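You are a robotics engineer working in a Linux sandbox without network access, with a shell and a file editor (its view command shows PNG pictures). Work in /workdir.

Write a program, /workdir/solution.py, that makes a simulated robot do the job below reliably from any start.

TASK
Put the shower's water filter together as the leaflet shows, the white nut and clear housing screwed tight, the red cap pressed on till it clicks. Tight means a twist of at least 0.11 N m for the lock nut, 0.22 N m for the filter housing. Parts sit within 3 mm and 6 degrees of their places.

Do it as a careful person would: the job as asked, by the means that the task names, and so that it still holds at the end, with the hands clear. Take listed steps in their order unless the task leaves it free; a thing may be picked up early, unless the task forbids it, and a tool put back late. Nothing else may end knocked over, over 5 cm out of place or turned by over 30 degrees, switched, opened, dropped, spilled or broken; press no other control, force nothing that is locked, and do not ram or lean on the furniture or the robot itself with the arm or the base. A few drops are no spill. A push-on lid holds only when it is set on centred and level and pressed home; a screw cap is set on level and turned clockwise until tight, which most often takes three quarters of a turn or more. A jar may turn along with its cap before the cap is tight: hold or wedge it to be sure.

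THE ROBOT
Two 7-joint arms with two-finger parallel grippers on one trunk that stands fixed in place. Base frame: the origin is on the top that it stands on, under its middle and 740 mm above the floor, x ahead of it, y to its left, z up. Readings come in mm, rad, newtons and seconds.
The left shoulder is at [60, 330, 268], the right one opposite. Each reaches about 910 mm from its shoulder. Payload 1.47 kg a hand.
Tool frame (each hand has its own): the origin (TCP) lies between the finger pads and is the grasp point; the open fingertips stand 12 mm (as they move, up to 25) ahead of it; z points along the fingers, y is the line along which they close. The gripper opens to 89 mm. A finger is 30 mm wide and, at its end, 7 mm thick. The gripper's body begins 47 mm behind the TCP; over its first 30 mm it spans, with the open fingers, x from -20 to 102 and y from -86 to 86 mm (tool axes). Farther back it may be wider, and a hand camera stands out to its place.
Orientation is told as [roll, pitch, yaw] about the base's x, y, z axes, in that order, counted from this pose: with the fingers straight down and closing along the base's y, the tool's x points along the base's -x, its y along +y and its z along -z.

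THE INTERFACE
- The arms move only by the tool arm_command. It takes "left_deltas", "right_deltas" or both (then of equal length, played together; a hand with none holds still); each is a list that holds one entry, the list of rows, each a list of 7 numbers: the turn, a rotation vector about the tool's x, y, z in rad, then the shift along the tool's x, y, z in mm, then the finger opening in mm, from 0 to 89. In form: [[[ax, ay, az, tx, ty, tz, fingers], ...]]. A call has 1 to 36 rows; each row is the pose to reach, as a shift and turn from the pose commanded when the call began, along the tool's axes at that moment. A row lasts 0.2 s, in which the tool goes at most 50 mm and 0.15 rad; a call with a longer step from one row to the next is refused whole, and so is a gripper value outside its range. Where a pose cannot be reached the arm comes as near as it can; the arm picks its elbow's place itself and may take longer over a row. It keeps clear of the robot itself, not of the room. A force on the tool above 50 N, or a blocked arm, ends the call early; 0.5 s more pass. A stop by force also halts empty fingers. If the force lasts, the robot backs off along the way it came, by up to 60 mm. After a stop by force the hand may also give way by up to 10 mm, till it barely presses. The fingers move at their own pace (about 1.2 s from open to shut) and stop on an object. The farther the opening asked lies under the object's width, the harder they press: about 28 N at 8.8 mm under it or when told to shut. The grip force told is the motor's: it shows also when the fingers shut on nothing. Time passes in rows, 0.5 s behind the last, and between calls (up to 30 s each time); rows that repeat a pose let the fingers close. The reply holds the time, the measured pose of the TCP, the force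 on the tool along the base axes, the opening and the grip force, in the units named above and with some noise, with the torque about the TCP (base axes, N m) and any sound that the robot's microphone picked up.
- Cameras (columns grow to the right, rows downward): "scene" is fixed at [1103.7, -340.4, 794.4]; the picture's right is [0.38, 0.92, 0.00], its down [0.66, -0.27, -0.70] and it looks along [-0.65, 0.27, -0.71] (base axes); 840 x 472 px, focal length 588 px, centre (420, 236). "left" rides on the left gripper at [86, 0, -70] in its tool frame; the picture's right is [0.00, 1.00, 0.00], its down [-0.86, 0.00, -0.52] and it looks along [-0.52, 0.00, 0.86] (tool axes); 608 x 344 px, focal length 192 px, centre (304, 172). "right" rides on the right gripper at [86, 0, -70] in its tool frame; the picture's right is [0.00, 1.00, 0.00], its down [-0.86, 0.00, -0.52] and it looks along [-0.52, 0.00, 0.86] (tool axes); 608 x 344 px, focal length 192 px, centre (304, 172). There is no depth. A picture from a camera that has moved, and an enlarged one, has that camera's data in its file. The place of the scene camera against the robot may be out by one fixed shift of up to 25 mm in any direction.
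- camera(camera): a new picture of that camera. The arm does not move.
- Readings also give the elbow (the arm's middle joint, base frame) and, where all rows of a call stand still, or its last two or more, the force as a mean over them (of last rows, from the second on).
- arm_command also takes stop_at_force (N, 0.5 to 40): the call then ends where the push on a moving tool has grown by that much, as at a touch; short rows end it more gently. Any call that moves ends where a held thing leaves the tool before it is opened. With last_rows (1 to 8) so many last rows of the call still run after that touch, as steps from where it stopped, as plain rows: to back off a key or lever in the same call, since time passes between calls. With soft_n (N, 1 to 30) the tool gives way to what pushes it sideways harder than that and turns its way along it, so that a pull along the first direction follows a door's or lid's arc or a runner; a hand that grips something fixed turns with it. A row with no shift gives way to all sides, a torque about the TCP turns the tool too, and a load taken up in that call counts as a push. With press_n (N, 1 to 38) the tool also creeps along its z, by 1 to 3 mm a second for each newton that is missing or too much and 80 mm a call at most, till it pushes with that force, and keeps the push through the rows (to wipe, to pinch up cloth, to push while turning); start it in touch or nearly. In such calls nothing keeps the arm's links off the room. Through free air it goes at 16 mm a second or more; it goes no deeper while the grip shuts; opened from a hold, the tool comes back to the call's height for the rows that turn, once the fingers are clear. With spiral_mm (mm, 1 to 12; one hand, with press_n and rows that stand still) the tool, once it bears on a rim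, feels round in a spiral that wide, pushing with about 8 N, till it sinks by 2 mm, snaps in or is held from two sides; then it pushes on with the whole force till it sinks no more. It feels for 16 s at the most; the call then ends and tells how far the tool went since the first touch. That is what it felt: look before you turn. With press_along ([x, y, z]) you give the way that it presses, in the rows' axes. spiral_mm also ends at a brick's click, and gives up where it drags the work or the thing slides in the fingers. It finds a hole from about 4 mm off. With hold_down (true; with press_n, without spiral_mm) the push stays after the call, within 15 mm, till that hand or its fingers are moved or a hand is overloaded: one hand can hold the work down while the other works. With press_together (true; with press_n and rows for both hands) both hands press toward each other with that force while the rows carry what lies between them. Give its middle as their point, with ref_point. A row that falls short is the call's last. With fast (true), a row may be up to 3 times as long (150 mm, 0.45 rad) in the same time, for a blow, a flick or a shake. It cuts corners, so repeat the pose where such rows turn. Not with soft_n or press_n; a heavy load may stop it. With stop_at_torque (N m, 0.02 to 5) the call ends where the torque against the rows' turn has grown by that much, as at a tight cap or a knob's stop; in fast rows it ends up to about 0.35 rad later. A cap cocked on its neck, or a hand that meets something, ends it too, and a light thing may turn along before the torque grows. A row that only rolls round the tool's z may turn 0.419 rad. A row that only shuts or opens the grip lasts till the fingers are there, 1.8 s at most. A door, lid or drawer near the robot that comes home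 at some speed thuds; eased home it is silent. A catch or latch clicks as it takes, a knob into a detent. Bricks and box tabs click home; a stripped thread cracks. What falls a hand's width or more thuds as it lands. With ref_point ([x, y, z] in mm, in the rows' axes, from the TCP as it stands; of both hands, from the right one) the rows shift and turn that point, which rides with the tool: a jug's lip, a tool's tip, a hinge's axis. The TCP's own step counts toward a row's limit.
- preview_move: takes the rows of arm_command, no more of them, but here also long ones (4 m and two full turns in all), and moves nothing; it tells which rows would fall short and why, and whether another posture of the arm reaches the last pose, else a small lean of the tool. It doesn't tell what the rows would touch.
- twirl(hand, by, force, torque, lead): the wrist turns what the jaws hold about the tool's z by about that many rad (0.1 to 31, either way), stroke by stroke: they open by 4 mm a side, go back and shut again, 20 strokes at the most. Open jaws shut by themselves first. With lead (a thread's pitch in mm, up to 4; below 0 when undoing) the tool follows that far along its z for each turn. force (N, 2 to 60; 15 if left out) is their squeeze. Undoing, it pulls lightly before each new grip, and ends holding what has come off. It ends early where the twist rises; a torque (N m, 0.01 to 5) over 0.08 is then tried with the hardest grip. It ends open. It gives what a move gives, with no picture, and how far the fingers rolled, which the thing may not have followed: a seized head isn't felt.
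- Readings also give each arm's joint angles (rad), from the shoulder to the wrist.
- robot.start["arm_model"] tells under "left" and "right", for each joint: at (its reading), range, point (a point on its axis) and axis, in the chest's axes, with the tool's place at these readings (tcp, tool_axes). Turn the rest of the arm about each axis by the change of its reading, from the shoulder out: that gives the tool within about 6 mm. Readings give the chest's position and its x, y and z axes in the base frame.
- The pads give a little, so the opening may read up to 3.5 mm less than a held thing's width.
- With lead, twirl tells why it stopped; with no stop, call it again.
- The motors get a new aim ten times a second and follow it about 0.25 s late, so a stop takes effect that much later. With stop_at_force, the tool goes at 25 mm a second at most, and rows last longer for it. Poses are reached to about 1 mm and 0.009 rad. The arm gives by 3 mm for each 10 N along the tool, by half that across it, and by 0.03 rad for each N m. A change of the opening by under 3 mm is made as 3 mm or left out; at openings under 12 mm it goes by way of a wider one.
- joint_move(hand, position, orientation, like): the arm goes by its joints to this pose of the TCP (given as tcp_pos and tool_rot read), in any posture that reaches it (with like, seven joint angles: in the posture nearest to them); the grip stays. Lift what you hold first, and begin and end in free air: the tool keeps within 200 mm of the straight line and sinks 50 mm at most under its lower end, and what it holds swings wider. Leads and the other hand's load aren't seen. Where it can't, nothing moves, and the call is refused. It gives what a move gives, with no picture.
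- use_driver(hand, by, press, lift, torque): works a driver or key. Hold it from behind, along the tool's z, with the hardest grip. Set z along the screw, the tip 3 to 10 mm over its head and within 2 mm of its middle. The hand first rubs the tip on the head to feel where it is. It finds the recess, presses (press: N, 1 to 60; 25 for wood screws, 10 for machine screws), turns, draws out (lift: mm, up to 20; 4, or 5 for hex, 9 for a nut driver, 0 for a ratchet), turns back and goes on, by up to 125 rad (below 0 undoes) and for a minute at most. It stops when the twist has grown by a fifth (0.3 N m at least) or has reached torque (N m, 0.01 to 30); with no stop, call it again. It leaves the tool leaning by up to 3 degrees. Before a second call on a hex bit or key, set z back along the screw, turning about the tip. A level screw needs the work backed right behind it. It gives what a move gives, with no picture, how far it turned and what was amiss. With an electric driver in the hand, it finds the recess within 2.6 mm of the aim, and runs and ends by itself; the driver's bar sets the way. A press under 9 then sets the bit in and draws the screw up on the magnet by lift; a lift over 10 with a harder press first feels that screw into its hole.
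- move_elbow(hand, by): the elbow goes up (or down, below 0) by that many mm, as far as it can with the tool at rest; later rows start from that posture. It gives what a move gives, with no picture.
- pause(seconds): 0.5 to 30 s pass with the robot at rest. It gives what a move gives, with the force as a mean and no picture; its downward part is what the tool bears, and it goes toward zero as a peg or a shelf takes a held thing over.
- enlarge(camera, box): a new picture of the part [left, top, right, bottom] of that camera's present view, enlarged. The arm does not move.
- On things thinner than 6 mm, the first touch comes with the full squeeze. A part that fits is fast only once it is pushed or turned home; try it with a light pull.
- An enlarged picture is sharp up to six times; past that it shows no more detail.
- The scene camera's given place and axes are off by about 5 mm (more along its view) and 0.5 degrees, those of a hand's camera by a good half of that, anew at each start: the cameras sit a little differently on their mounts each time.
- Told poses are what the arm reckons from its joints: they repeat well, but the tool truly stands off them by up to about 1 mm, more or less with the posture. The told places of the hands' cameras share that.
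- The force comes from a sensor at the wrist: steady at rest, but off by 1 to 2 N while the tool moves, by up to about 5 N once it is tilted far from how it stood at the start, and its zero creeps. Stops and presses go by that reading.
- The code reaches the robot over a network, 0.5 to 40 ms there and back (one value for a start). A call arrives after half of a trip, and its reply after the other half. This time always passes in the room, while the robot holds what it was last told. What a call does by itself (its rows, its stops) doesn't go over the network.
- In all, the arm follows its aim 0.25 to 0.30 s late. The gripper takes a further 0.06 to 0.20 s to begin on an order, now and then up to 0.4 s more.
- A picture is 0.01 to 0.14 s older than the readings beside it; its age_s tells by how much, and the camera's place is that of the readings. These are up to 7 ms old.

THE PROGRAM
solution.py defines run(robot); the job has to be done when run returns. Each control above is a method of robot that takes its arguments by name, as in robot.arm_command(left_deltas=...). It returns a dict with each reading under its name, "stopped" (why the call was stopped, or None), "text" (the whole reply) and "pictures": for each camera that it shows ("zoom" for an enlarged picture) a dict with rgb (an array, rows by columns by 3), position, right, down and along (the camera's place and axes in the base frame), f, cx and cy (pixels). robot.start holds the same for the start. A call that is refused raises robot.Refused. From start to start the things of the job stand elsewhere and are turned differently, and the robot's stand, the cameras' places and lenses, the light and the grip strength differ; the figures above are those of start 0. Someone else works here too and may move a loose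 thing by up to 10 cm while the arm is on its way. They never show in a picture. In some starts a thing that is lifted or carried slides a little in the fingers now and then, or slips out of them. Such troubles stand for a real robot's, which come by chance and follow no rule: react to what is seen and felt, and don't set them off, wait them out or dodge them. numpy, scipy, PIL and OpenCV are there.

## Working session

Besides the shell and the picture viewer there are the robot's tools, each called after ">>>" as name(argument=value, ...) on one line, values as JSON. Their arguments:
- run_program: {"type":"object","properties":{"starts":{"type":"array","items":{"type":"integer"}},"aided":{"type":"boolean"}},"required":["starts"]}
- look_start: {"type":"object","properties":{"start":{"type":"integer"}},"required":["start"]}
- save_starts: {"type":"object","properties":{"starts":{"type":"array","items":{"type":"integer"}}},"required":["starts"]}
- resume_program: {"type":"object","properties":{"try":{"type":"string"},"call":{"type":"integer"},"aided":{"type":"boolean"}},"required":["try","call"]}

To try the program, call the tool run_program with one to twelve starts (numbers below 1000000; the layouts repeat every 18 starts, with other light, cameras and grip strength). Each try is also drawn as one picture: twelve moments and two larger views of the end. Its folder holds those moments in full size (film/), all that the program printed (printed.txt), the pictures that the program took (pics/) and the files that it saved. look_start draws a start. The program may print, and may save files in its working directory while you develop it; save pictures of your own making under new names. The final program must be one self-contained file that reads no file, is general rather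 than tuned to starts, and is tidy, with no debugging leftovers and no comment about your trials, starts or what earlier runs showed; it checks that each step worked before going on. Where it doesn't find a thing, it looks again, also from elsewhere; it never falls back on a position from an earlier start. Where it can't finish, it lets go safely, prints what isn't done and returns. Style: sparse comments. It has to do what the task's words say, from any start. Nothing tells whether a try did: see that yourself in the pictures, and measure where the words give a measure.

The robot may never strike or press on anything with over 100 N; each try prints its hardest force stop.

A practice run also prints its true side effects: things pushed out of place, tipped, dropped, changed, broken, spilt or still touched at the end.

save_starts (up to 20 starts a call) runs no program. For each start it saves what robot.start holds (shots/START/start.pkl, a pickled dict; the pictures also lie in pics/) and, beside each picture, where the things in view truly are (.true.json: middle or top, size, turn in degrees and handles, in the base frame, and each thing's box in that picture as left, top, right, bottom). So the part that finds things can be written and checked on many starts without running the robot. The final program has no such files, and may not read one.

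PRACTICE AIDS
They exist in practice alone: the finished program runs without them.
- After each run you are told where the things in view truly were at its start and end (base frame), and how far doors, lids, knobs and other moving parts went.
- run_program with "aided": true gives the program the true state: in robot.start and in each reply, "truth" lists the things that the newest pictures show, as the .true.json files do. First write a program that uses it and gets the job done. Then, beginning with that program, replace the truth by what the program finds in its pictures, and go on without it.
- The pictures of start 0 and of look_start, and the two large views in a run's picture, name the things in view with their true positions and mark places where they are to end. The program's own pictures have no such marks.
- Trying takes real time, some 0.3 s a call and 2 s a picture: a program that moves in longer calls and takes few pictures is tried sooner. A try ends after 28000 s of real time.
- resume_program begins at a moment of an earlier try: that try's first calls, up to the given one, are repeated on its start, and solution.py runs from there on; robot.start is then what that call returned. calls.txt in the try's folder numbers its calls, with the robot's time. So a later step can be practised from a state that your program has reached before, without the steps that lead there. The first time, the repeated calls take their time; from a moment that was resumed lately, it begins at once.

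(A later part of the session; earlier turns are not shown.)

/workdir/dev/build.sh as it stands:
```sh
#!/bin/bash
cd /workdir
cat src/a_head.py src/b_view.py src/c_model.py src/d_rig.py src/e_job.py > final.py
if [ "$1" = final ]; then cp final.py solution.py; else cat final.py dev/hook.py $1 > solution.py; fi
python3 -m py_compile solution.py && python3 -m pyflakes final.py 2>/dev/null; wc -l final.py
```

```bash
cd /workdir; sed -n 341,700p src/e_job.py; cat dev/hook.py
```

```text
        way = ((0, 8), (8, 8), (8, 20), (9.6, 20), (9.6, -5))
        rig.move(hand, *(grip + np.r_[on * heading(toward) + up * UP, 0, 0] for on, up in way), step=2, touch=6)
        self.let_go(ring.opening)

    def ease_to(self, part, options, opening):
        """Goes to just above the roomiest of the poses, which come with a cost and with balls for a load."""
        rig, hand, ranked = self.rig, self.hand, []
        for pose, cost, load in options:
            joints, awkward = rig.arms[hand].solve(pose)
            if joints is not None:
                balls = np.vstack([hand_balls(pose, opening), rig.arms[hand].links(joints)[0], *load])
                ranked.append((cost + 0.5 * awkward + self.table.crowding(balls, part.name), tuple(pose)))
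        for _, pose in sorted(ranked)[:8]:
            near, above = (np.array(pose) + [0, 0, up, 0, 0] for up in (70, part.radius + 12))
            if rig.travel(hand, rig.over(hand, pose), [near, pose], None if rig.held else opening):
                if rig.move(hand, near, above, step=15, touch=5):
                    raise Retry(f'the hand met something while shifting the {part.name}')
                return np.array(pose)
        raise Retry(f'no way to shift the {part.name} was found')

    def turn_over(self, part, middle, azimuths):
        """Gives a part a quarter turn that brings the side facing one of the azimuths on top.

        Where the arm cannot take it for that, it is laid down at a better angle instead."""
        rig, hand, floor = self.rig, self.hand, self.table.floor(middle[:2])
        lever, upright = (21, 1.22) if part is HOUSING else (5, 1.02)
        options = [(pinch_pose(part, middle + lever * heading(azimuth), azimuth, tilt), cost, [])
                   for azimuth in azimuths for tilt, cost in ((BACKWARD, 0), (0.35, 4), (LEAN, 6))]
        grip = self.ease_to(part, options, part.opening + 6)
        self.stance, self.origin = Stance(0, hand, grip[3], 0), np.r_[middle[:2], floor]
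        self.offset = leaning(0, LEAN).T @ UP * -(0.6 * part.height + 15)
        self.close_on(part, grip)
        rig.move(hand, grip + [0, 0, 70, 0, 0], rig.over(hand, grip))

        stands = grip[4] < 0
        tilt, z = (upright, floor + part.height / 2 + lever) if stands else (grip[4], middle[2])
        rounds = [(0, 1), (45, 6), (90, 9)] + ([] if stands else [(180, 12)])
        options = []
        for far, count in rounds:
            for way, azimuth in product(np.arange(count) * 2 * np.pi / count, np.arange(-np.pi, np.pi, 0.4)):
                point = np.r_[middle[:2], z] + far * heading(way)
                axis = leaning(azimuth, tilt - grip[4])[:, 0]
                load = [np.r_[point + share * part.height * axis, part.radius + 6] for share in (-0.5, -0.15, 0.2)]
                later = 0 if stands else rig.arms[hand].solve(pinch_pose(part, point, azimuth, BACKWARD))[1]
                if later < np.inf:
                    options.append((pinch_pose(part, point, azimuth, tilt), far / 100 + later, load))
        release = self.ease_to(part, options, part.opening + 6)
        rig.move(hand, release - [0, 0, 10, 0, 0], step=2, touch=2)
        self.table.spots[part.name], self.laid = Spot(release[:2], 5), release[3]
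        self.let_go(part.opening + 6)

    def holding(self, foot, azimuth):
        """The pose that puts the held part's foot there."""
        return np.r_[foot - leaning(azimuth, LEAN) @ self.offset, azimuth, LEAN]

    def foot(self):
        return self.rig.tcp(self.hand) + self.rig.tool(self.hand) @ self.offset

    def measure_axis(self):
        """The filter's axis from close by, or None if it is not about where it was."""
        axis = self.table.spots[BASE].xy
        top = stack_top(self.done)
        view = self.rig.look(self.hand, np.r_[axis, 0.6 * top[0][1]], 52)
        shape = stack_shape(self.done)
        axis, score = view.fit(axis, shape.circles, 10)
        if score < shape.least:
            return None
        axis = view.fit(axis, top, 1.6)[0]
        self.finder.confirmed(BASE, axis)
        return axis

    def measure_hold(self, part):
        foot = self.foot()
        view = self.rig.look(self.hand, foot + part.height * UP, part.edges[-1][0] + 11)
        slides = np.arange(-16, 4, 1.5) if part is HOUSING else [2 * (part is RING)]
        xy, score, slide = view.fit_level(foot, lifted(part.edges, foot[2]), slides, 9)
        if score < 0.12:
            raise Retry(f'the {part.name} sits badly in the fingers')
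        foot = np.r_[xy, foot[2] + min(slide + 1.5, 0)]
        self.offset = self.rig.tool(self.hand).T @ (foot - self.rig.tcp(self.hand))

    def carry(self, part):
        """Brings the part next to the filter's top; returns the filter's axis and the hand's azimuth."""
        hand, entry = self.hand, max(part.mouth, 138) + 8

        def way(stance):
            short = axis - (30 + 2 * part.radius) * heading(stance.azimuth)[:2]
            feet = (np.r_[short, entry], np.r_[axis, entry], np.r_[axis, part.rest - 3])
            return [self.holding(foot, stance.azimuth) for foot in feet]

        for _ in range(6):
            axis = self.finder.spot(hand, BASE)
            facing = self.rig.pose(hand)[3]
            stances = self.placings(part, hand, [self.stance.side])
            stances.sort(key=lambda stance: stance.cost + 0.4 * abs(wrap(stance.azimuth - facing)))
            azimuth = self.first_reached(stances, way).azimuth
            measured = self.measure_axis()
            if measured is not None:
                return measured, azimuth
            self.finder.glance(hand, axis, BASE)
        raise Retry('the base could not be measured')

    def lower(self, part, axis, azimuth):
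        """Lowers the part over the axis, trying a little to each side if it lands on something."""
        rig, hand, entry = self.rig, self.hand, max(part.mouth, 138) + 5
        firm, slack, aside = (8, 7, 1.3) if part in LAYERS else (3, 4.5, 2.2) if part is HOUSING else (3, 2.5, 1.3)
        stages = ((part.mouth + 3, 5, 3), (part.mouth - 3, 1.5, 3),
                  (part.rest + 3, 5, firm), (part.rest - slack - 1.5, 1.5, 3))
        rig.move(hand, *(self.holding(np.r_[xy, entry], azimuth) for xy in (self.foot()[:2], axis)))
        for nudge in ((0, 0), (aside, 0), (-aside, 0), (0, aside), (0, -aside)):
            xy = axis + (nudge[0] * heading(azimuth) + nudge[1] * heading(azimuth + np.pi / 2))[:2]
            rig.settle(hand, self.holding(np.r_[xy, self.foot()[2]], azimuth))
            touched = any(rig.move(hand, self.holding(np.r_[xy, z], azimuth), step=step, touch=touch)
                          for z, step, touch in stages if z < self.foot()[2] - 1)
            if self.foot()[2] < part.rest + slack:
                landed = touched or part is RING
                break
            rig.move(hand, self.holding(self.foot() + 4 * UP, azimuth))
        else:
            landed = part in LAYERS and self.foot()[2] < part.mouth - 10
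        if landed and part.seat < NUT.seat and part is not HOUSING:
            landed = rig.look(hand, np.r_[axis, TIP[1]], 14).fit(axis, [TIP], 4)[1] > 0.25
        if not landed:
            rig.move(hand, self.holding(np.r_[xy, entry + 3], azimuth))
        return landed

    def let_go(self, opening):
        self.rig.held = None
        self.rig.grip(self.hand, opening)
        self.rig.rise(self.hand)

    def place(self, part):
        for _ in range(2):
            axis, azimuth = self.carry(part)
            self.measure_hold(part)
            self.table.tallest = max(self.table.tallest, part.rest + part.height)
            self.finder.offered = part
            if self.lower(part, axis, azimuth):
                self.let_go(14 if part is RING else part.opening)
                return
            self.finder.offered = None
        raise Retry(f'the {part.name} would not go on')

    def sits(self, part):
        """Whether the part shows on the filter, at the height where it is let go."""
        rig, hand, axis = self.rig, self.hand, self.table.spots[BASE].xy
        azimuth, z = rig.pose(hand)[3], part.seat if part is RING else part.rest
        outlook = np.r_[axis - 50 * heading(azimuth)[:2], rig.cruise(), azimuth, LEAN]
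        rig.travel(hand, outlook, opening=max(part.opening, 60))
        view = rig.look(hand, np.r_[axis, z + part.height], 42)
        if part is RING:
            axis, score = view.fit(axis, [TIP], 12)
            if score < 0.4:
                return False
            self.finder.confirmed(BASE, axis)
            caught = view.dark_side(axis, 20, BOSS_TOP)
            if caught is not None:
                self.unhook(caught)
                raise Retry('the sealing ring had caught on the thread')
        xy, score = view.fit(axis, lifted(part.edges, z), 8)
        if score - view.colour_penalty(xy, raised(part.shape, z)).item() < part.sure:
            return False
        if part in (NUT, HOUSING, CAP):
            self.finder.confirmed(BASE, xy)
        return True

    def upright(self, z, opening):
        """Stands the hand upright over the filter, in a posture that reaches down to that height."""
        rig, hand, axis = self.rig, self.hand, self.table.spots[BASE].xy
        over = np.r_[axis, rig.cruise() + 10, rig.arms[hand].bearing(axis), 0]
        if not rig.travel(hand, over, [np.r_[axis, z, over[3:]]], opening):
            raise Failed('the hand cannot stand upright over the filter')
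        return over

    def twist(self):
        return self.rig.read(self.hand, 'wrist_torque')[2]

    def stroke(self, part, pose):
        """One light turn and back; returns the twist that it met at its end."""
        rig, hand, thread, turn, push = self.rig, self.hand, THREADS[part.name], 4.7, 3.5
        shares = np.arange(1, 13) / 12
        lead = thread.pitch * turn / (2 * np.pi)
        forth = [[0] * 7, [0, 0, 0, 0, 0, push, 0]]
        rig.command(hand, forth + [[0, 0, turn * s, 0, 0, push + lead * s, 0] for s in shares])
        if rig.read(hand, 'gripper_width') < 0.8 * part.width:
            raise Retry(f'the fingers missed the {part.name}')
        loaded, rolled = self.twist(), (pose[3] - rig.pose(hand)[3] + 0.5) % (2 * np.pi) - 0.5
        back = [[0, 0, 0, 0, 0, -push, 0], [0, 0, 0, 0, 0, -push, thread.opening]]
        rig.command(hand, back + [[0, 0, -rolled * s, 0, 0, -push - lead * s, thread.opening] for s in shares])
        twist = loaded - self.twist()
        if np.linalg.norm(rig.tcp(hand) - pose[:3]) > 1:
            rig.move(hand, pose)
        return twist

    def tighten(self, part, push, pose):
        """Turns while pressing the base onto the table so that it cannot follow; returns the twist."""
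        rig, hand, twists = self.rig, self.hand, []
        rig.grip(hand, 0)
        rig.command(hand, [[0] * 7] * 3, press_n=push)
        for count, step in ((5, 0.1), (2, 0.03), (2, 0.03)):
            rig.command(hand, [[0, 0, step * k, 0, 0, 0, 0] for k in range(1, count + 1)], press_n=push)
            # Fingers that have slid down onto the pad no longer twist the nut alone.
            if part is NUT and rig.tcp(hand)[2] - fingertip(part.width) < part.seat + 1.5:
                break
            twists.append(self.twist())
        pose[:2] = rig.tcp(hand)[:2]
        rise = 0.6 * max(rig.read(hand, 'contact_force')[2], 0)
        rig.command(hand, [[0, 0, 0, 0, 0, -rise, 0], [0, 0, 0, 0, 0, -rise, THREADS[part.name].opening]])
        rig.move(hand, pose)
        self.finder.confirmed(BASE, pose[:2].copy())
        return max(twists) - self.twist() if twists else None

    def touch_top(self, top):
        """Brings the shut fingertips onto the filter's top; returns the height felt."""
        rig, hand, tip = self.rig, self.hand, fingertip(0)
        axis, azimuth = self.table.spots[BASE].xy, rig.pose(hand)[3]
        rig.move(hand, np.r_[axis, top + tip + 20, azimuth, 0])
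        rig.grip(hand, 0)
        if not rig.move(hand, np.r_[axis, top + tip + 4, azimuth, 0], step=5, touch=2):
            rig.move(hand, np.r_[axis, top + tip - 5, azimuth, 0], step=1, touch=2)
        return rig.tcp(hand)[2] - tip

    def screw(self, part):
        rig, hand, thread = self.rig, self.hand, THREADS[part.name]
        pose = self.upright(thread.grip_z, thread.opening)
        pose[3] = rig.rolled_to(hand, -2.35)
        rig.move(hand, rig.pose(hand), pose)
        pose[2] = thread.grip_z
        if rig.move(hand, pose, step=5, touch=4):
            raise Retry(f'the fingers met something at the {part.name}')
        push, best = thread.push, 0
        for _ in range(7):
            if best < 2 * thread.seated and not any(self.stroke(part, pose) > thread.seated for _ in range(13)):
                raise Failed(f'the {part.name} turns without end')
            twist = self.tighten(part, push, pose)
            push += -2 if twist is None else 1
            best = max(best, twist or 0)
            if best >= thread.aim:
                break
        if best < thread.tight:
            raise Failed(f'the {part.name} does not get tight')
        print(f'The {part.name} took a twist of {best:.2f} N m.')
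        top = part.seat + part.height
        felt = self.touch_top(top)
        self.let_go(0)
        if abs(felt - top) > 2.8:
            raise Failed(f'the {part.name} is tight but {felt - top:.0f} mm off its seat')

    def press(self, part):
        rig, hand, top = self.rig, self.hand, part.rest + part.height
        self.upright(top + fingertip(0), 0)
        if abs(self.touch_top(top) - top) > 4:
            raise Retry(f'the {part.name} was not felt on the filter')
        for force in (14, 22, 30):
            rig.command(hand, [[0] * 7] * 5, press_n=force)
            if any('snap' in sound or 'click' in sound for sound in rig.heard):
                break
        else:
            raise Failed(f'the {part.name} did not click')
        self.let_go(0)

    def put_back(self):
        """Sets a held part down where it was taken, and clears the hand."""
        rig, hand, part = self.rig, self.hand, self.rig.held
        if part:
            with suppress(Retry):
                rig.travel(hand, self.holding(self.origin + 50 * UP, self.stance.azimuth))
                below = np.r_[self.foot()[:2], self.origin[2] - 3]
                for _ in range(3):
                    rig.move(hand, self.holding(below, rig.pose(hand)[3]), step=3, touch=3)
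                    if self.foot()[2] < below[2] + 25:
                        break
                self.table.spots[part.name] = Spot(below[:2], 5)
        if hand:
            with suppress(Retry):
                self.let_go(max(rig.opening[hand], min(rig.read(hand, 'gripper_width') + 12, 89)))

    def put_on(self, part):
        """Gets the part onto the filter, unless an earlier attempt has left it there."""
        if self.finder.offered:
            self.stand_by(self.hand)
            if self.sits(part):
                return
            self.finder.offered = None
        self.pick(part)
        self.rig.heard.clear()
        self.place(part)
        if not self.sits(part):
            raise Retry(f'the {part.name} does not show on the filter')

    def fit(self, part):
        self.finder.offered, self.laid, self.balked = None, None, []
        for _ in range(12):
            try:
                self.put_on(part)
                if part.name in THREADS:
                    self.screw(part)
                elif part is CAP:
                    self.press(part)
                self.done.append(part)
                return
            except Retry as trouble:
                print(f'Trying again: {trouble}.')
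                self.finder.upset = True
                self.put_back()
        raise Failed(f'the {part.name} could not be fitted')

    def run(self):
        try:
            self.rig.park_both()
            self.finder.survey()
            for tall in (BASE, HOUSING.name):
                self.finder.spot(None, tall)
            for part in PARTS:
                self.fit(part)
            print('The filter is put together.')
        except Exception as trouble:
            print(f'Stopped: {trouble}. Not done:', ', '.join(part.name for part in PARTS if part not in self.done))
            self.put_back()
        if self.hand:
            with suppress(Retry):
                self.rig.park(self.hand)


def run(robot):
    Job(robot).run()


# ---------------- dev hook ----------------
import pickle as _pk, time as _tm, functools as _ft, traceback as _tb, os as _os
from PIL import Image as _Im
_L = open('log.txt', 'w'); _T = {}; _S = dict(t=0, n=0, depth=0, pic=0); _V = []
def _f(x):
    if isinstance(x, Part): return x.name
    if isinstance(x, Thread): return 'thr'
    if isinstance(x, Stance): return f'St({x.cost:.1f},{x.hand[0]},{x.azimuth:.2f},{x.side})'
    if isinstance(x, np.ndarray): return str(np.round(x, 2).tolist())
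    if isinstance(x, (float, np.floating)): return f'{x:.3f}'
    if isinstance(x, (list, tuple)): return '[' + ','.join(_f(a) for a in x[:4]) + (f'..{len(x)}' if len(x) > 4 else '') + ']'
    if isinstance(x, dict): return '{' + ', '.join(f'{k[:9]}:{_f(v)}' for k, v in x.items()) + '}'
    if isinstance(x, View): return 'view'
    if isinstance(x, Spot): return 'Spot' + _f(list(x))
    if callable(x): return 'fn'
    return str(x)
def _log(*a):
    _L.write(f"{_S['t']:6.1f} #{_S['n']} " + ' ' * _S['depth'] + ' '.join(_f(x) for x in a) + '\n'); _L.flush()
def _wrap(cls, name, pre=True, args=True):
    fn = getattr(cls, name)
    @_ft.wraps(fn)
    def g(self, *a, **k):
        if pre: _log(name, *(a if args else ())); _S['depth'] += 1
        try: r = fn(self, *a, **k)
        except Exception as e:
            _S['depth'] -= pre; _log('!!', name, repr(e)); raise
        _S['depth'] -= pre
        if not pre: _log(name, *(a if args else ()), '->', r)
        elif r is not None: _log('<-', name, r)
        return r
    setattr(cls, name, g)
class _Rob:
    def __init__(s, r): s._r = r; s.start = r.start; s.Refused = r.Refused; s._note(r.start)
    def _note(s, r):
        for t in r.get('truth') or []: _T[t['name']] = t
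        _S['t'] = r.get('t', _S['t'])
    def __getattr__(s, name):
        fn = getattr(s._r, name)
        def g(**k):
            r = fn(**k); _S['n'] += 1; s._note(r)
            if name in ('arm_command', 'joint_move'):
                h = k.get('hand') or ('left' if 'left_deltas' in k else 'right')
                opt = {a: b for a, b in k.items() if 'deltas' not in a and a not in ('hand', 'position', 'orientation')}
                _log('  .', name[:3], h[0], len(k.get(h + '_deltas', [[]])[0]), opt or '', r[h + '_tcp_pos'], 'F', r[h + '_contact_force'], 'M', r[h + '_wrist_torque'][2], 'w', r[h + '_gripper_width'], 'j', np.array(r[h + '_joint angles']), (r['stopped'] or '')[:90], r.get('heard', ''))
            elif name == 'preview_move':
                if 'short' in r['text']: _log('  . preview', r['text'][:170])
            else:
                _S['pic'] += 1; _log('  . pic', _S['pic'], k, r.get('heard', ''))
            return r
        return g
for _c, _ns in ((Finder, 'survey glance'), (Job, 'fit stand_by calibrate refine approach pick drag unhook turn_over ease_to carry lower place sits screw press put_back measure_axis measure_hold touch_top tighten stroke'), (Rig, 'park swing')):
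    for _n in _ns.split():
        if hasattr(_c, _n): _wrap(_c, _n, args=_n not in ('ease_to', 'refine'))
_wrap(View, 'fit', False); _wrap(View, 'find', False, False); _wrap(View, 'leaflet', False, False); _wrap(View, 'find_fallen', False, False); _wrap(View, 'dark_side', False, False)
_wrap(Job, 'pickings', False, False); _wrap(Job, 'first_reached', False, False); _wrap(Rig, 'travel', False, False)
_look = Rig.look
def _look2(self, camera, point, radius):
    v = _look(self, camera, point, radius)
    if _T:
        for n, t in _T.items():
            if np.linalg.norm(np.array(t['centre'][:2]) - point[:2]) < 30 and 'tray' not in n and t.get('foot_top_z', [0, 0])[1] > point[2] - 25:
                _log('  truth', n, t['centre'], t.get('foot_top_z'), 'tilt', t.get('tilt'))
    _V.append(dict(pic=_S['pic'], n=_S['n'], camera=camera, point=point, jpg=cv2.imencode('.jpg', v.rgb, [1, 95])[1], place=v.place, axes=v.axes, f=v.f, centre=v.centre, white=v.white,
                   tcp=self.tcp(camera) if camera in HANDS else None, tool=self.tool(camera) if camera in HANDS else None))
    return v
Rig.look = _look2
def run(robot):
    t0 = _tm.time(); job = Job(_Rob(robot))
    try:
        _DEV(job) if '_DEV' in globals() else job.run()
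    except Exception:
        _log(_tb.format_exc()); print(_tb.format_exc()[-900:])
    _log('mount', {k: v * [1, 1, 1, 1e3, 1e3, 1e3] for k, v in job.rig.mount_error.items()})
    print('t', _S['t'], 'real', round(_tm.time() - t0), 'cpu', round(_tm.process_time()))
    _pk.dump(_V, open('V.pkl', 'wb'))
_Rinit = Rig.__init__
def _init(self, robot):
    if 'arm_model' not in robot.start or len(robot.start.get('pictures') or {}) < 3:
        st = dict(robot.start); base = _pk.load(open(f'/workdir/shots/{_LAYOUT}/start.pkl', 'rb')) if _os.path.exists('/workdir/shots') else None
        st['pictures'] = {c: robot.camera(camera=c)['pictures'][c] for c in ('scene', 'left', 'right')}
        print('resumed; arm_model' , 'arm_model' in st)
        if 'arm_model' not in st: st['arm_model'] = base['arm_model']
        robot.start = st
    _Rinit(self, robot)
    self.opening = {h: min(89, float(self.read(h, 'gripper_width'))) for h in HANDS}
Rig.__init__ = _init
_LAYOUT = 3
```

```bash
cd /workdir; dev/build.sh
```

```text
1454 final.py
```

>>> run_program(starts=[103,105,107,112,113,114,115,116,117,118,119,120], aided=false)

```text
start 103: the program ran to its end; ended at 582 s after 370 calls; force stops 0; side effects: none; picture: runs/047_start103/film.png
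truly, at the start (base frame, mm): water filter base middle [507.0, -177.0, 69.0], turned -39.0 degrees; sealing ring middle [656.0, -206.0, 14.0], turned 93.0 degrees; steel strainer middle [330.0, -139.0, 9.0], turned 89.0 degrees; gold cartridge middle [210.0, -204.0, 14.0], turned -3.0 degrees; orange cartridge middle [255.0, -138.0, 14.0], turned 89.0 degrees; black cartridge middle [329.0, -219.0, 14.0], turned 89.0 degrees; sediment pad middle [160.0, -115.0, 9.0], turned -104.0 degrees; lock nut middle [627.0, -127.0, 12.0], turned 93.0 degrees; filter housing middle [765.0, -144.0, 73.0], turned 93.0 degrees; dust cap middle [690.0, -123.0, 12.0], turned 93.0 degrees; filter leaflet middle [671.0, 143.0, 133.0], turned -11.0 degrees; small red t-shirt middle [296.0, 146.0, 11.0], its own corners (two of the hem, then the upper outer ends) [[269.0, 255.0, 12.0], [343.0, 255.0, 8.0], [362.0, 176.0, 9.0], [231.0, 174.0, 11.0]], the middle of its top edge [291.0, 258.0, 8.0], 27% lying open; filter layer tray middle [254.0, -178.0, 7.0], turned -1.0 degrees; filter housing tray middle [704.0, -168.0, 7.0], turned 3.0 degrees
truly, at the end (base frame, mm): water filter base middle [520.0, -170.0, 69.0], turned 89.0 degrees; sealing ring middle [520.0, -170.0, 27.0], turned -155.0 degrees; steel strainer middle [520.0, -170.0, 47.0], turned -153.0 degrees; gold cartridge middle [521.0, -170.0, 62.0], turned 114.0 degrees; orange cartridge middle [521.0, -170.0, 82.0], turned -153.0 degrees; black cartridge middle [520.0, -170.0, 102.0], turned -154.0 degrees; sediment pad middle [520.0, -170.0, 117.0], turned 8.0 degrees; lock nut middle [520.0, -170.0, 130.0], turned -169.0 degrees; filter housing middle [520.0, -170.0, 99.0], turned 152.0 degrees; dust cap middle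 [520.0, -170.0, 163.0], turned 91.0 degrees
Trying again: the sediment pad lay too near the rim of a tray and was slid clear.
The lock nut took a twist of 0.21 N m.
The filter housing took a twist of 0.37 N m.
The filter is put together.
t 581.8 real 986 cpu 24

start 105: the program ran to its end; ended at 572 s after 386 calls; force stops 0; side effects: none; picture: runs/047_start105/film.png
truly, at the start (base frame, mm): water filter base middle [459.0, -164.0, 69.0], turned 95.0 degrees; sealing ring middle [642.0, -188.0, 14.0], turned 88.0 degrees; steel strainer middle [329.0, -124.0, 9.0], turned 95.0 degrees; gold cartridge middle [234.0, -213.0, 14.0], turned 123.0 degrees; orange cartridge middle [255.0, -130.0, 14.0], turned 95.0 degrees; black cartridge middle [336.0, -204.0, 14.0], turned 95.0 degrees; sediment pad middle [173.0, -289.0, 5.0], turned -67.0 degrees; lock nut middle [621.0, -106.0, 12.0], turned 88.0 degrees; filter housing middle [756.0, -137.0, 73.0], turned 88.0 degrees; dust cap middle [683.0, -109.0, 12.0], turned 88.0 degrees; small red t-shirt middle [296.0, 146.0, 11.0], its own corners (two of the hem, then the upper outer ends) [[269.0, 255.0, 12.0], [343.0, 255.0, 8.0], [362.0, 176.0, 9.0], [231.0, 174.0, 11.0]], the middle of its top edge [291.0, 258.0, 8.0], 27% lying open; filter layer tray middle [258.0, -170.0, 7.0], turned 5.0 degrees; filter leaflet middle [741.0, 147.0, 133.0], turned -3.0 degrees
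truly, at the end (base frame, mm): water filter base middle [463.0, -164.0, 69.0], turned -115.0 degrees; sealing ring middle [462.0, -165.0, 27.0], turned -125.0 degrees; steel strainer middle [462.0, -164.0, 47.0], turned -114.0 degrees; gold cartridge middle [463.0, -164.0, 62.0], turned -85.0 degrees; orange cartridge middle [463.0, -164.0, 82.0], turned -119.0 degrees; black cartridge middle [463.0, -164.0, 102.0], turned -114.0 degrees; sediment pad middle [463.0, -165.0, 117.0], turned 139.0 degrees; lock nut middle [463.0, -164.0, 130.0], turned -136.0 degrees; filter housing middle [463.0, -164.0, 99.0], turned 157.0 degrees; dust cap middle [463.0, -164.0, 163.0], turned 91.0 degrees
Trying again: the fingers met something at the steel strainer.
Trying again: the sediment pad lay too near the rim of a tray and was slid clear.
The lock nut took a twist of 0.20 N m.
The filter housing took a twist of 0.31 N m.
The filter is put together.
t 572.1 real 932 cpu 26

start 107: the program ran to its end; ended at 580 s after 376 calls; force stops 0; side effects: none; picture: runs/047_start107/film.png
truly, at the start (base frame, mm): water filter base middle [533.0, -20.0, 69.0], turned 98.0 degrees; sealing ring middle [566.0, 210.0, 14.0], turned 180.0 degrees; steel strainer middle [473.0, -123.0, 9.0], turned -179.0 degrees; gold cartridge middle [509.0, -263.0, 14.0], turned 54.0 degrees; orange cartridge middle [474.0, -198.0, 14.0], turned -179.0 degrees; black cartridge middle [553.0, -122.0, 14.0], turned -179.0 degrees; sediment pad middle [638.0, -331.0, 5.0], turned 152.0 degrees; lock nut middle [485.0, 185.0, 12.0], turned 180.0 degrees; filter housing middle [510.0, 322.0, 73.0], turned 180.0 degrees; dust cap middle [485.0, 248.0, 12.0], turned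 180.0 degrees; filter leaflet middle [249.0, 165.0, 133.0], turned 95.0 degrees; filter layer tray middle [514.0, -198.0, 7.0], turned 91.0 degrees; filter housing tray middle [530.0, 260.0, 7.0], turned 90.0 degrees; small red t-shirt middle [204.0, -154.0, 11.0], its own corners (two of the hem, then the upper outer ends) [[95.0, -181.0, 12.0], [95.0, -107.0, 8.0], [174.0, -88.0, 9.0], [176.0, -219.0, 11.0]], the middle of its top edge [92.0, -159.0, 8.0], 27% lying open
truly, at the end (base frame, mm): water filter base middle [540.0, -23.0, 69.0], turned -7.0 degrees; sealing ring middle [540.0, -23.0, 27.0], turned 174.0 degrees; steel strainer middle [540.0, -24.0, 47.0], turned 80.0 degrees; gold cartridge middle [540.0, -24.0, 62.0], turned -28.0 degrees; orange cartridge middle [540.0, -24.0, 82.0], turned 86.0 degrees; black cartridge middle [540.0, -23.0, 102.0], turned 85.0 degrees; sediment pad middle [540.0, -23.0, 117.0], turned 62.0 degrees; lock nut middle [540.0, -23.0, 130.0], turned 118.0 degrees; filter housing middle [540.0, -23.0, 99.0], turned -50.0 degrees; dust cap middle [540.0, -23.0, 163.0], turned 178.0 degrees
Trying again: the sealing ring slipped out of the fingers.
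The lock nut took a twist of 0.17 N m.
The filter housing took a twist of 0.35 N m.
Trying again: the dust cap is no longer under the hand.
The filter is put together.
t 580.0 real 934 cpu 32

start 112: the program ran to its end; ended at 511 s after 346 calls; force stops 0; side effects: none; picture: runs/047_start112/film.png
truly, at the start (base frame, mm): water filter base middle [462.0, -177.0, 69.0], turned -150.0 degrees; sealing ring middle [660.0, -216.0, 14.0], turned 90.0 degrees; steel strainer middle [339.0, -188.0, 9.0], turned 81.0 degrees; gold cartridge middle [180.0, -72.0, 10.0], turned -96.0 degrees; orange cartridge middle [265.0, -176.0, 14.0], turned 81.0 degrees; black cartridge middle [326.0, -267.0, 14.0], turned 81.0 degrees; sediment pad middle [191.0, -164.0, 9.0], turned 81.0 degrees; lock nut middle [635.0, -135.0, 12.0], turned 90.0 degrees; filter housing middle [772.0, -160.0, 73.0], turned 90.0 degrees; dust cap middle [698.0, -135.0, 12.0], turned 90.0 degrees; small red t-shirt middle [296.0, 146.0, 11.0], its own corners (two of the hem, then the upper outer ends) [[269.0, 255.0, 12.0], [343.0, 255.0, 8.0], [362.0, 176.0, 9.0], [231.0, 174.0, 11.0]], the middle of its top edge [291.0, 258.0, 8.0], 27% lying open; filter layer tray middle [258.0, -216.0, 7.0], turned -9.0 degrees; filter leaflet middle [658.0, 125.0, 133.0], turned 3.0 degrees; filter housing tray middle [710.0, -180.0, 7.0], turned 0.0 degrees
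truly, at the end (base frame, mm): water filter base middle [464.0, -177.0, 69.0], turned 3.0 degrees; sealing ring middle [463.0, -178.0, 27.0], turned -123.0 degrees; steel strainer middle [463.0, -177.0, 47.0], turned -128.0 degrees; gold cartridge middle [464.0, -177.0, 62.0], turned 59.0 degrees; orange cartridge middle [464.0, -177.0, 82.0], turned -129.0 degrees; black cartridge middle [463.0, -178.0, 102.0], turned -130.0 degrees; sediment pad middle [463.0, -177.0, 117.0], turned -136.0 degrees; lock nut middle [464.0, -177.0, 130.0], turned -131.0 degrees; filter housing middle [464.0, -177.0, 99.0], turned 162.0 degrees; dust cap middle [464.0, -177.0, 163.0], turned 87.0 degrees
The lock nut took a twist of 0.19 N m.
The filter housing took a twist of 0.37 N m.
The filter is put together.
t 511.2 real 806 cpu 23

start 113: the program ran to its end; ended at 525 s after 343 calls; force stops 0; side effects: none; picture: runs/047_start113/film.png
truly, at the start (base frame, mm): water filter base middle [440.0, -154.0, 69.0], turned -131.0 degrees; sealing ring middle [652.0, -204.0, 14.0], turned 93.0 degrees; steel strainer middle [325.0, -140.0, 9.0], turned 90.0 degrees; gold cartridge middle [165.0, -72.0, 10.0], turned 114.0 degrees; orange cartridge middle [250.0, -140.0, 14.0], turned 90.0 degrees; black cartridge middle [325.0, -220.0, 14.0], turned 90.0 degrees; sediment pad middle [175.0, -193.0, 9.0], turned -56.0 degrees; lock nut middle [624.0, -124.0, 12.0], turned 93.0 degrees; filter housing middle [762.0, -143.0, 73.0], turned 93.0 degrees; dust cap middle [687.0, -121.0, 12.0], turned 93.0 degrees; filter leaflet middle [671.0, 128.0, 133.0], turned -16.0 degrees; small red t-shirt middle [296.0, 146.0, 11.0], its own corners (two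 of the hem, then the upper outer ends) [[269.0, 255.0, 12.0], [343.0, 255.0, 8.0], [362.0, 176.0, 9.0], [231.0, 174.0, 11.0]], the middle of its top edge [291.0, 258.0, 8.0], 27% lying open
truly, at the end (base frame, mm): water filter base middle [440.0, -156.0, 69.0], turned 23.0 degrees; sealing ring middle [440.0, -155.0, 27.0], turned -107.0 degrees; steel strainer middle [440.0, -155.0, 47.0], turned -107.0 degrees; gold cartridge middle [439.0, -156.0, 62.0], turned -33.0 degrees; orange cartridge middle [440.0, -156.0, 82.0], turned -56.0 degrees; black cartridge middle [440.0, -155.0, 102.0], turned -108.0 degrees; sediment pad middle [440.0, -155.0, 117.0], turned 92.0 degrees; lock nut middle [440.0, -156.0, 130.0], turned -126.0 degrees; filter housing middle [440.0, -156.0, 99.0], turned 158.0 degrees; dust cap middle [440.0, -156.0, 163.0], turned 95.0 degrees
The lock nut took a twist of 0.19 N m.
The filter housing took a twist of 0.31 N m.
The filter is put together.
t 524.6 real 864 cpu 25

start 114: the program ran to its end; ended at 605 s after 419 calls; force stops 0; side effects: none; picture: runs/047_start114/film.png
truly, at the start (base frame, mm): water filter base middle [485.0, -145.0, 69.0], turned 95.0 degrees; sealing ring middle [651.0, -209.0, 14.0], turned 90.0 degrees; steel strainer middle [326.0, -139.0, 9.0], turned 91.0 degrees; gold cartridge middle [197.0, -210.0, 14.0], turned 81.0 degrees; orange cartridge middle [251.0, -139.0, 14.0], turned 91.0 degrees; black cartridge middle [327.0, -219.0, 14.0], turned 91.0 degrees; sediment pad middle [176.0, -140.0, 9.0], turned 91.0 degrees; lock nut middle [626.0, -127.0, 12.0], turned 90.0 degrees; filter housing middle [763.0, -154.0, 73.0], turned 90.0 degrees; dust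 cap middle [689.0, -128.0, 12.0], turned 90.0 degrees; small red t-shirt middle [296.0, 146.0, 11.0], its own corners (two of the hem, then the upper outer ends) [[269.0, 255.0, 12.0], [343.0, 255.0, 8.0], [362.0, 176.0, 9.0], [231.0, 174.0, 11.0]], the middle of its top edge [291.0, 258.0, 8.0], 27% lying open; filter layer tray middle [251.0, -179.0, 7.0], turned 1.0 degrees; filter leaflet middle [708.0, 144.0, 133.0], turned -6.0 degrees
truly, at the end (base frame, mm): water filter base middle [478.0, -105.0, 69.0], turned -161.0 degrees; sealing ring middle [478.0, -105.0, 27.0], turned -168.0 degrees; steel strainer middle [479.0, -105.0, 47.0], turned -170.0 degrees; gold cartridge middle [479.0, -105.0, 62.0], turned 171.0 degrees; orange cartridge middle [478.0, -105.0, 82.0], turned 169.0 degrees; black cartridge middle [479.0, -105.0, 102.0], turned -168.0 degrees; sediment pad middle [479.0, -105.0, 117.0], turned 179.0 degrees; lock nut middle [478.0, -105.0, 130.0], turned 164.0 degrees; filter housing middle [478.0, -105.0, 99.0], turned 130.0 degrees; dust cap middle [478.0, -105.0, 163.0], turned 77.0 degrees
Trying again: the steel strainer slipped out of the fingers.
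Trying again: the steel strainer would not go on.
Trying again: the fingers did not close well on the orange cartridge.
The lock nut took a twist of 0.22 N m.
The filter housing took a twist of 0.32 N m.
The filter is put together.
t 604.6 real 980 cpu 30

start 115: the program ran to its end; ended at 599 s after 389 calls; force stops 0; side effects: none; picture: runs/047_start115/film.png
truly, at the start (base frame, mm): water filter base middle [465.0, -114.0, 69.0], turned -41.0 degrees; sealing ring middle [650.0, -213.0, 14.0], turned 87.0 degrees; steel strainer middle [327.0, -166.0, 9.0], turned 89.0 degrees; gold cartridge middle [239.0, -264.0, 14.0], turned -119.0 degrees; orange cartridge middle [252.0, -165.0, 14.0], turned 89.0 degrees; black cartridge middle [326.0, -246.0, 14.0], turned 89.0 degrees; sediment pad middle [161.0, -183.0, 9.0], turned 123.0 degrees; lock nut middle [629.0, -131.0, 12.0], turned 87.0 degrees; filter housing middle [765.0, -161.0, 73.0], turned 87.0 degrees; dust cap middle [692.0, -133.0, 12.0], turned 87.0 degrees; filter leaflet middle [626.0, 80.0, 133.0], turned 1.0 degrees; filter housing tray middle [702.0, -179.0, 7.0], turned -3.0 degrees; small red t-shirt middle [296.0, 146.0, 11.0], its own corners (two of the hem, then the upper outer ends) [[269.0, 255.0, 12.0], [343.0, 255.0, 8.0], [362.0, 176.0, 9.0], [231.0, 174.0, 11.0]], the middle of its top edge [291.0, 258.0, 8.0], 27% lying open; filter layer tray middle [252.0, -205.0, 7.0], turned -1.0 degrees
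truly, at the end (base frame, mm): water filter base middle [471.0, -115.0, 69.0], turned 96.0 degrees; sealing ring middle [471.0, -115.0, 27.0], turned -141.0 degrees; steel strainer middle [471.0, -115.0, 47.0], turned -138.0 degrees; gold cartridge middle [471.0, -115.0, 62.0], turned 146.0 degrees; orange cartridge middle [471.0, -116.0, 82.0], turned -176.0 degrees; black cartridge middle [472.0, -115.0, 102.0], turned -140.0 degrees; sediment pad middle [471.0, -114.0, 117.0], turned -114.0 degrees; lock nut middle [471.0, -115.0, 130.0], turned -159.0 degrees; filter housing middle [471.0, -115.0, 99.0], turned 154.0 degrees; dust cap middle [471.0, -115.0, 163.0], turned 75.0 degrees
Trying again: the sealing ring slipped out of the fingers.
Trying again: the orange cartridge slipped out of the fingers.
Trying again: the orange cartridge lay on its side.
The lock nut took a twist of 0.18 N m.
The filter housing took a twist of 0.34 N m.
The filter is put together.
t 599.3 real 972 cpu 39

start 116: the program ran to its end; ended at 496 s after 339 calls; force stops 0; side effects: none; picture: runs/047_start116/film.png
truly, at the start (base frame, mm): water filter base middle [484.0, -112.0, 69.0], turned 25.0 degrees; sealing ring middle [660.0, -216.0, 14.0], turned 90.0 degrees; steel strainer middle [325.0, -140.0, 9.0], turned 90.0 degrees; gold cartridge middle [149.0, -69.0, 10.0], turned -164.0 degrees; orange cartridge middle [250.0, -140.0, 14.0], turned 90.0 degrees; black cartridge middle [325.0, -220.0, 14.0], turned 90.0 degrees; sediment pad middle [242.0, -206.0, 9.0], turned -104.0 degrees; lock nut middle [635.0, -135.0, 12.0], turned 90.0 degrees; filter housing middle [772.0, -160.0, 73.0], turned 90.0 degrees; dust cap middle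 [698.0, -135.0, 12.0], turned 90.0 degrees; filter leaflet middle [703.0, 127.0, 133.0], turned 16.0 degrees; small red t-shirt middle [296.0, 146.0, 11.0], its own corners (two of the hem, then the upper outer ends) [[269.0, 255.0, 12.0], [343.0, 255.0, 8.0], [362.0, 176.0, 9.0], [231.0, 174.0, 11.0]], the middle of its top edge [291.0, 258.0, 8.0], 27% lying open; filter layer tray middle [250.0, -180.0, 7.0], turned 0.0 degrees; filter housing tray middle [710.0, -180.0, 7.0], turned 0.0 degrees
truly, at the end (base frame, mm): water filter base middle [485.0, -113.0, 69.0], turned 156.0 degrees; sealing ring middle [484.0, -113.0, 27.0], turned -124.0 degrees; steel strainer middle [485.0, -112.0, 47.0], turned -147.0 degrees; gold cartridge middle [485.0, -112.0, 62.0], turned -43.0 degrees; orange cartridge middle [485.0, -112.0, 82.0], turned -153.0 degrees; black cartridge middle [486.0, -112.0, 102.0], turned -144.0 degrees; sediment pad middle [485.0, -112.0, 117.0], turned 12.0 degrees; lock nut middle [485.0, -113.0, 130.0], turned -163.0 degrees; filter housing middle [485.0, -113.0, 99.0], turned 151.0 degrees; dust cap middle [485.0, -113.0, 163.0], turned 77.0 degrees
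The lock nut took a twist of 0.20 N m.
The filter housing took a twist of 0.36 N m.
The filter is put together.
t 495.7 real 817 cpu 22

start 117: the program ran to its end; ended at 490 s after 330 calls; force stops 0; side effects: none; picture: runs/047_start117/film.png
truly, at the start (base frame, mm): water filter base middle [489.0, -164.0, 69.0], turned -176.0 degrees; sealing ring middle [652.0, -206.0, 14.0], turned 89.0 degrees; steel strainer middle [330.0, -160.0, 9.0], turned 86.0 degrees; gold cartridge middle [195.0, -236.0, 14.0], turned -7.0 degrees; orange cartridge middle [255.0, -154.0, 14.0], turned 86.0 degrees; black cartridge middle [324.0, -239.0, 14.0], turned 86.0 degrees; sediment pad middle [180.0, -149.0, 9.0], turned 86.0 degrees; lock nut middle [628.0, -125.0, 12.0], turned 89.0 degrees; filter housing middle [765.0, -152.0, 73.0], turned 89.0 degrees; dust cap middle [691.0, -126.0, 12.0], turned 89.0 degrees; filter leaflet middle [710.0, 125.0, 133.0], turned -5.0 degrees; small red t-shirt middle [296.0, 146.0, 11.0], its own corners (two of the hem, then the upper outer ends) [[269.0, 255.0, 12.0], [343.0, 255.0, 8.0], [362.0, 176.0, 9.0], [231.0, 174.0, 11.0]], the middle of its top edge [291.0, 258.0, 8.0], 27% lying open; filter layer tray middle [252.0, -194.0, 7.0], turned -4.0 degrees; filter housing tray middle [703.0, -171.0, 7.0], turned -1.0 degrees
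truly, at the end (base frame, mm): water filter base middle [488.0, -165.0, 69.0], turned -18.0 degrees; sealing ring middle [488.0, -164.0, 27.0], turned -116.0 degrees; steel strainer middle [488.0, -165.0, 47.0], turned -120.0 degrees; gold cartridge middle [488.0, -164.0, 62.0], turned 141.0 degrees; orange cartridge middle [488.0, -164.0, 82.0], turned -120.0 degrees; black cartridge middle [488.0, -164.0, 102.0], turned -122.0 degrees; sediment pad middle [489.0, -164.0, 117.0], turned -143.0 degrees; lock nut middle [488.0, -165.0, 130.0], turned -127.0 degrees; filter housing middle [488.0, -165.0, 99.0], turned 173.0 degrees; dust cap middle [488.0, -165.0, 163.0], turned 86.0 degrees
The lock nut took a twist of 0.18 N m.
The filter housing took a twist of 0.37 N m.
The filter is put together.
t 490.2 real 846 cpu 22

start 118: the program ran to its end; ended at 518 s after 341 calls; force stops 0; side effects: none; picture: runs/047_start118/film.png
truly, at the start (base frame, mm): water filter base middle [490.0, -181.0, 69.0], turned -45.0 degrees; sealing ring middle [656.0, -214.0, 14.0], turned 89.0 degrees; steel strainer middle [336.0, -175.0, 9.0], turned 77.0 degrees; gold cartridge middle [204.0, -247.0, 14.0], turned -15.0 degrees; orange cartridge middle [263.0, -157.0, 14.0], turned 77.0 degrees; black cartridge middle [318.0, -253.0, 14.0], turned 77.0 degrees; sediment pad middle [115.0, -105.0, 5.0], turned -86.0 degrees; lock nut middle [632.0, -133.0, 12.0], turned 89.0 degrees; filter housing middle [768.0, -159.0, 73.0], turned 89.0 degrees; dust cap middle [695.0, -133.0, 12.0], turned 89.0 degrees; filter leaflet middle [632.0, 80.0, 133.0], turned 3.0 degrees; filter layer tray middle [254.0, -196.0, 7.0], turned -13.0 degrees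; small red t-shirt middle [296.0, 146.0, 11.0], its own corners (two of the hem, then the upper outer ends) [[269.0, 255.0, 12.0], [343.0, 255.0, 8.0], [362.0, 176.0, 9.0], [231.0, 174.0, 11.0]], the middle of its top edge [291.0, 258.0, 8.0], 27% lying open; filter housing tray middle [706.0, -179.0, 7.0], turned -1.0 degrees
truly, at the end (base frame, mm): water filter base middle [497.0, -174.0, 69.0], turned 178.0 degrees; sealing ring middle [496.0, -175.0, 27.0], turned -53.0 degrees; steel strainer middle [498.0, -175.0, 47.0], turned -59.0 degrees; gold cartridge middle [498.0, -175.0, 62.0], turned -29.0 degrees; orange cartridge middle [498.0, -174.0, 82.0], turned -65.0 degrees; black cartridge middle [498.0, -174.0, 102.0], turned -65.0 degrees; sediment pad middle [497.0, -174.0, 117.0], turned 97.0 degrees; lock nut middle [497.0, -174.0, 130.0], turned -60.0 degrees; filter housing middle [497.0, -174.0, 99.0], turned 146.0 degrees; dust cap middle [497.0, -174.0, 163.0], turned 86.0 degrees
The lock nut took a twist of 0.17 N m.
The filter housing took a twist of 0.37 N m.
The filter is put together.
t 517.6 real 857 cpu 24

start 119: the program ran to its end; ended at 535 s after 343 calls; force stops 0; side effects: none; picture: runs/047_start119/film.png
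truly, at the start (base frame, mm): water filter base middle [486.0, -119.0, 69.0], turned -137.0 degrees; sealing ring middle [656.0, -187.0, 14.0], turned 84.0 degrees; steel strainer middle [325.0, -140.0, 9.0], turned 90.0 degrees; gold cartridge middle [238.0, -240.0, 14.0], turned -120.0 degrees; orange cartridge middle [250.0, -140.0, 14.0], turned 90.0 degrees; black cartridge middle [325.0, -220.0, 14.0], turned 90.0 degrees; sediment pad middle [175.0, -140.0, 9.0], turned 90.0 degrees; lock nut middle [640.0, -103.0, 12.0], turned 84.0 degrees; filter housing middle [773.0, -143.0, 73.0], turned 84.0 degrees; dust cap middle [702.0, -110.0, 12.0], turned 84.0 degrees; filter layer tray middle [250.0, -180.0, 7.0], turned 0.0 degrees; filter leaflet middle [734.0, 140.0, 133.0], turned 13.0 degrees; filter housing tray middle [709.0, -156.0, 7.0], turned -6.0 degrees; small red t-shirt middle [296.0, 146.0, 11.0], its own corners (two of the hem, then the upper outer ends) [[269.0, 255.0, 12.0], [343.0, 255.0, 8.0], [362.0, 176.0, 9.0], [231.0, 174.0, 11.0]], the middle of its top edge [291.0, 258.0, 8.0], 27% lying open
truly, at the end (base frame, mm): water filter base middle [491.0, -123.0, 69.0], turned -166.0 degrees; sealing ring middle [491.0, -122.0, 27.0], turned 53.0 degrees; steel strainer middle [491.0, -122.0, 47.0], turned 56.0 degrees; gold cartridge middle [491.0, -122.0, 62.0], turned -21.0 degrees; orange cartridge middle [492.0, -122.0, 82.0], turned 48.0 degrees; black cartridge middle [492.0, -123.0, 102.0], turned 56.0 degrees; sediment pad middle [491.0, -123.0, 117.0], turned 11.0 degrees; lock nut middle [491.0, -123.0, 130.0], turned 41.0 degrees; filter housing middle [491.0, -123.0, 99.0], turned -109.0 degrees; dust cap middle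 [491.0, -123.0, 163.0], turned 81.0 degrees
The lock nut took a twist of 0.19 N m.
The filter housing took a twist of 0.33 N m.
The filter is put together.
t 534.5 real 866 cpu 22

start 120: the program ran to its end; ended at 583 s after 397 calls; force stops 0; side effects: none; picture: runs/047_start120/film.png
truly, at the start (base frame, mm): water filter base middle [519.0, 157.0, 69.0], turned -169.0 degrees; sealing ring middle [566.0, 310.0, 14.0], turned 180.0 degrees; steel strainer middle [490.0, -25.0, 9.0], turned -180.0 degrees; gold cartridge middle [586.0, -103.0, 14.0], turned -55.0 degrees; orange cartridge middle [490.0, -100.0, 14.0], turned -180.0 degrees; black cartridge middle [570.0, -25.0, 14.0], turned -180.0 degrees; sediment pad middle [422.0, -209.0, 5.0], turned 8.0 degrees; lock nut middle [485.0, 285.0, 12.0], turned 180.0 degrees; filter housing middle [510.0, 422.0, 73.0], turned 180.0 degrees; dust cap middle [485.0, 348.0, 12.0], turned 180.0 degrees; filter leaflet middle [259.0, 278.0, 133.0], turned 80.0 degrees; filter housing tray middle [530.0, 360.0, 7.0], turned 90.0 degrees; filter layer tray middle [530.0, -100.0, 7.0], turned 90.0 degrees; small red t-shirt middle [204.0, -54.0, 11.0], its own corners (two of the hem, then the upper outer ends) [[95.0, -81.0, 12.0], [95.0, -7.0, 8.0], [174.0, 12.0, 9.0], [176.0, -119.0, 11.0]], the middle of its top edge [92.0, -59.0, 8.0], 27% lying open
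truly, at the end (base frame, mm): water filter base middle [523.0, 153.0, 69.0], turned -18.0 degrees; sealing ring middle [523.0, 153.0, 27.0], turned -21.0 degrees; steel strainer middle [523.0, 154.0, 47.0], turned -26.0 degrees; gold cartridge middle [523.0, 154.0, 62.0], turned 121.0 degrees; orange cartridge middle [523.0, 154.0, 82.0], turned -142.0 degrees; black cartridge middle [523.0, 154.0, 102.0], turned -24.0 degrees; sediment pad middle [523.0, 154.0, 117.0], turned 170.0 degrees; lock nut middle [523.0, 153.0, 130.0], turned -1.0 degrees; filter housing middle [523.0, 153.0, 99.0], turned -127.0 degrees; dust cap middle [523.0, 153.0, 163.0], turned -176.0 degrees; filter leaflet middle [259.0, 278.0, 133.0], turned 80.0 degrees
Trying again: no way to reach there was found.
The lock nut took a twist of 0.21 N m.
The filter housing took a twist of 0.34 N m.
The filter is put together.
t 582.8 real 917 cpu 29
```

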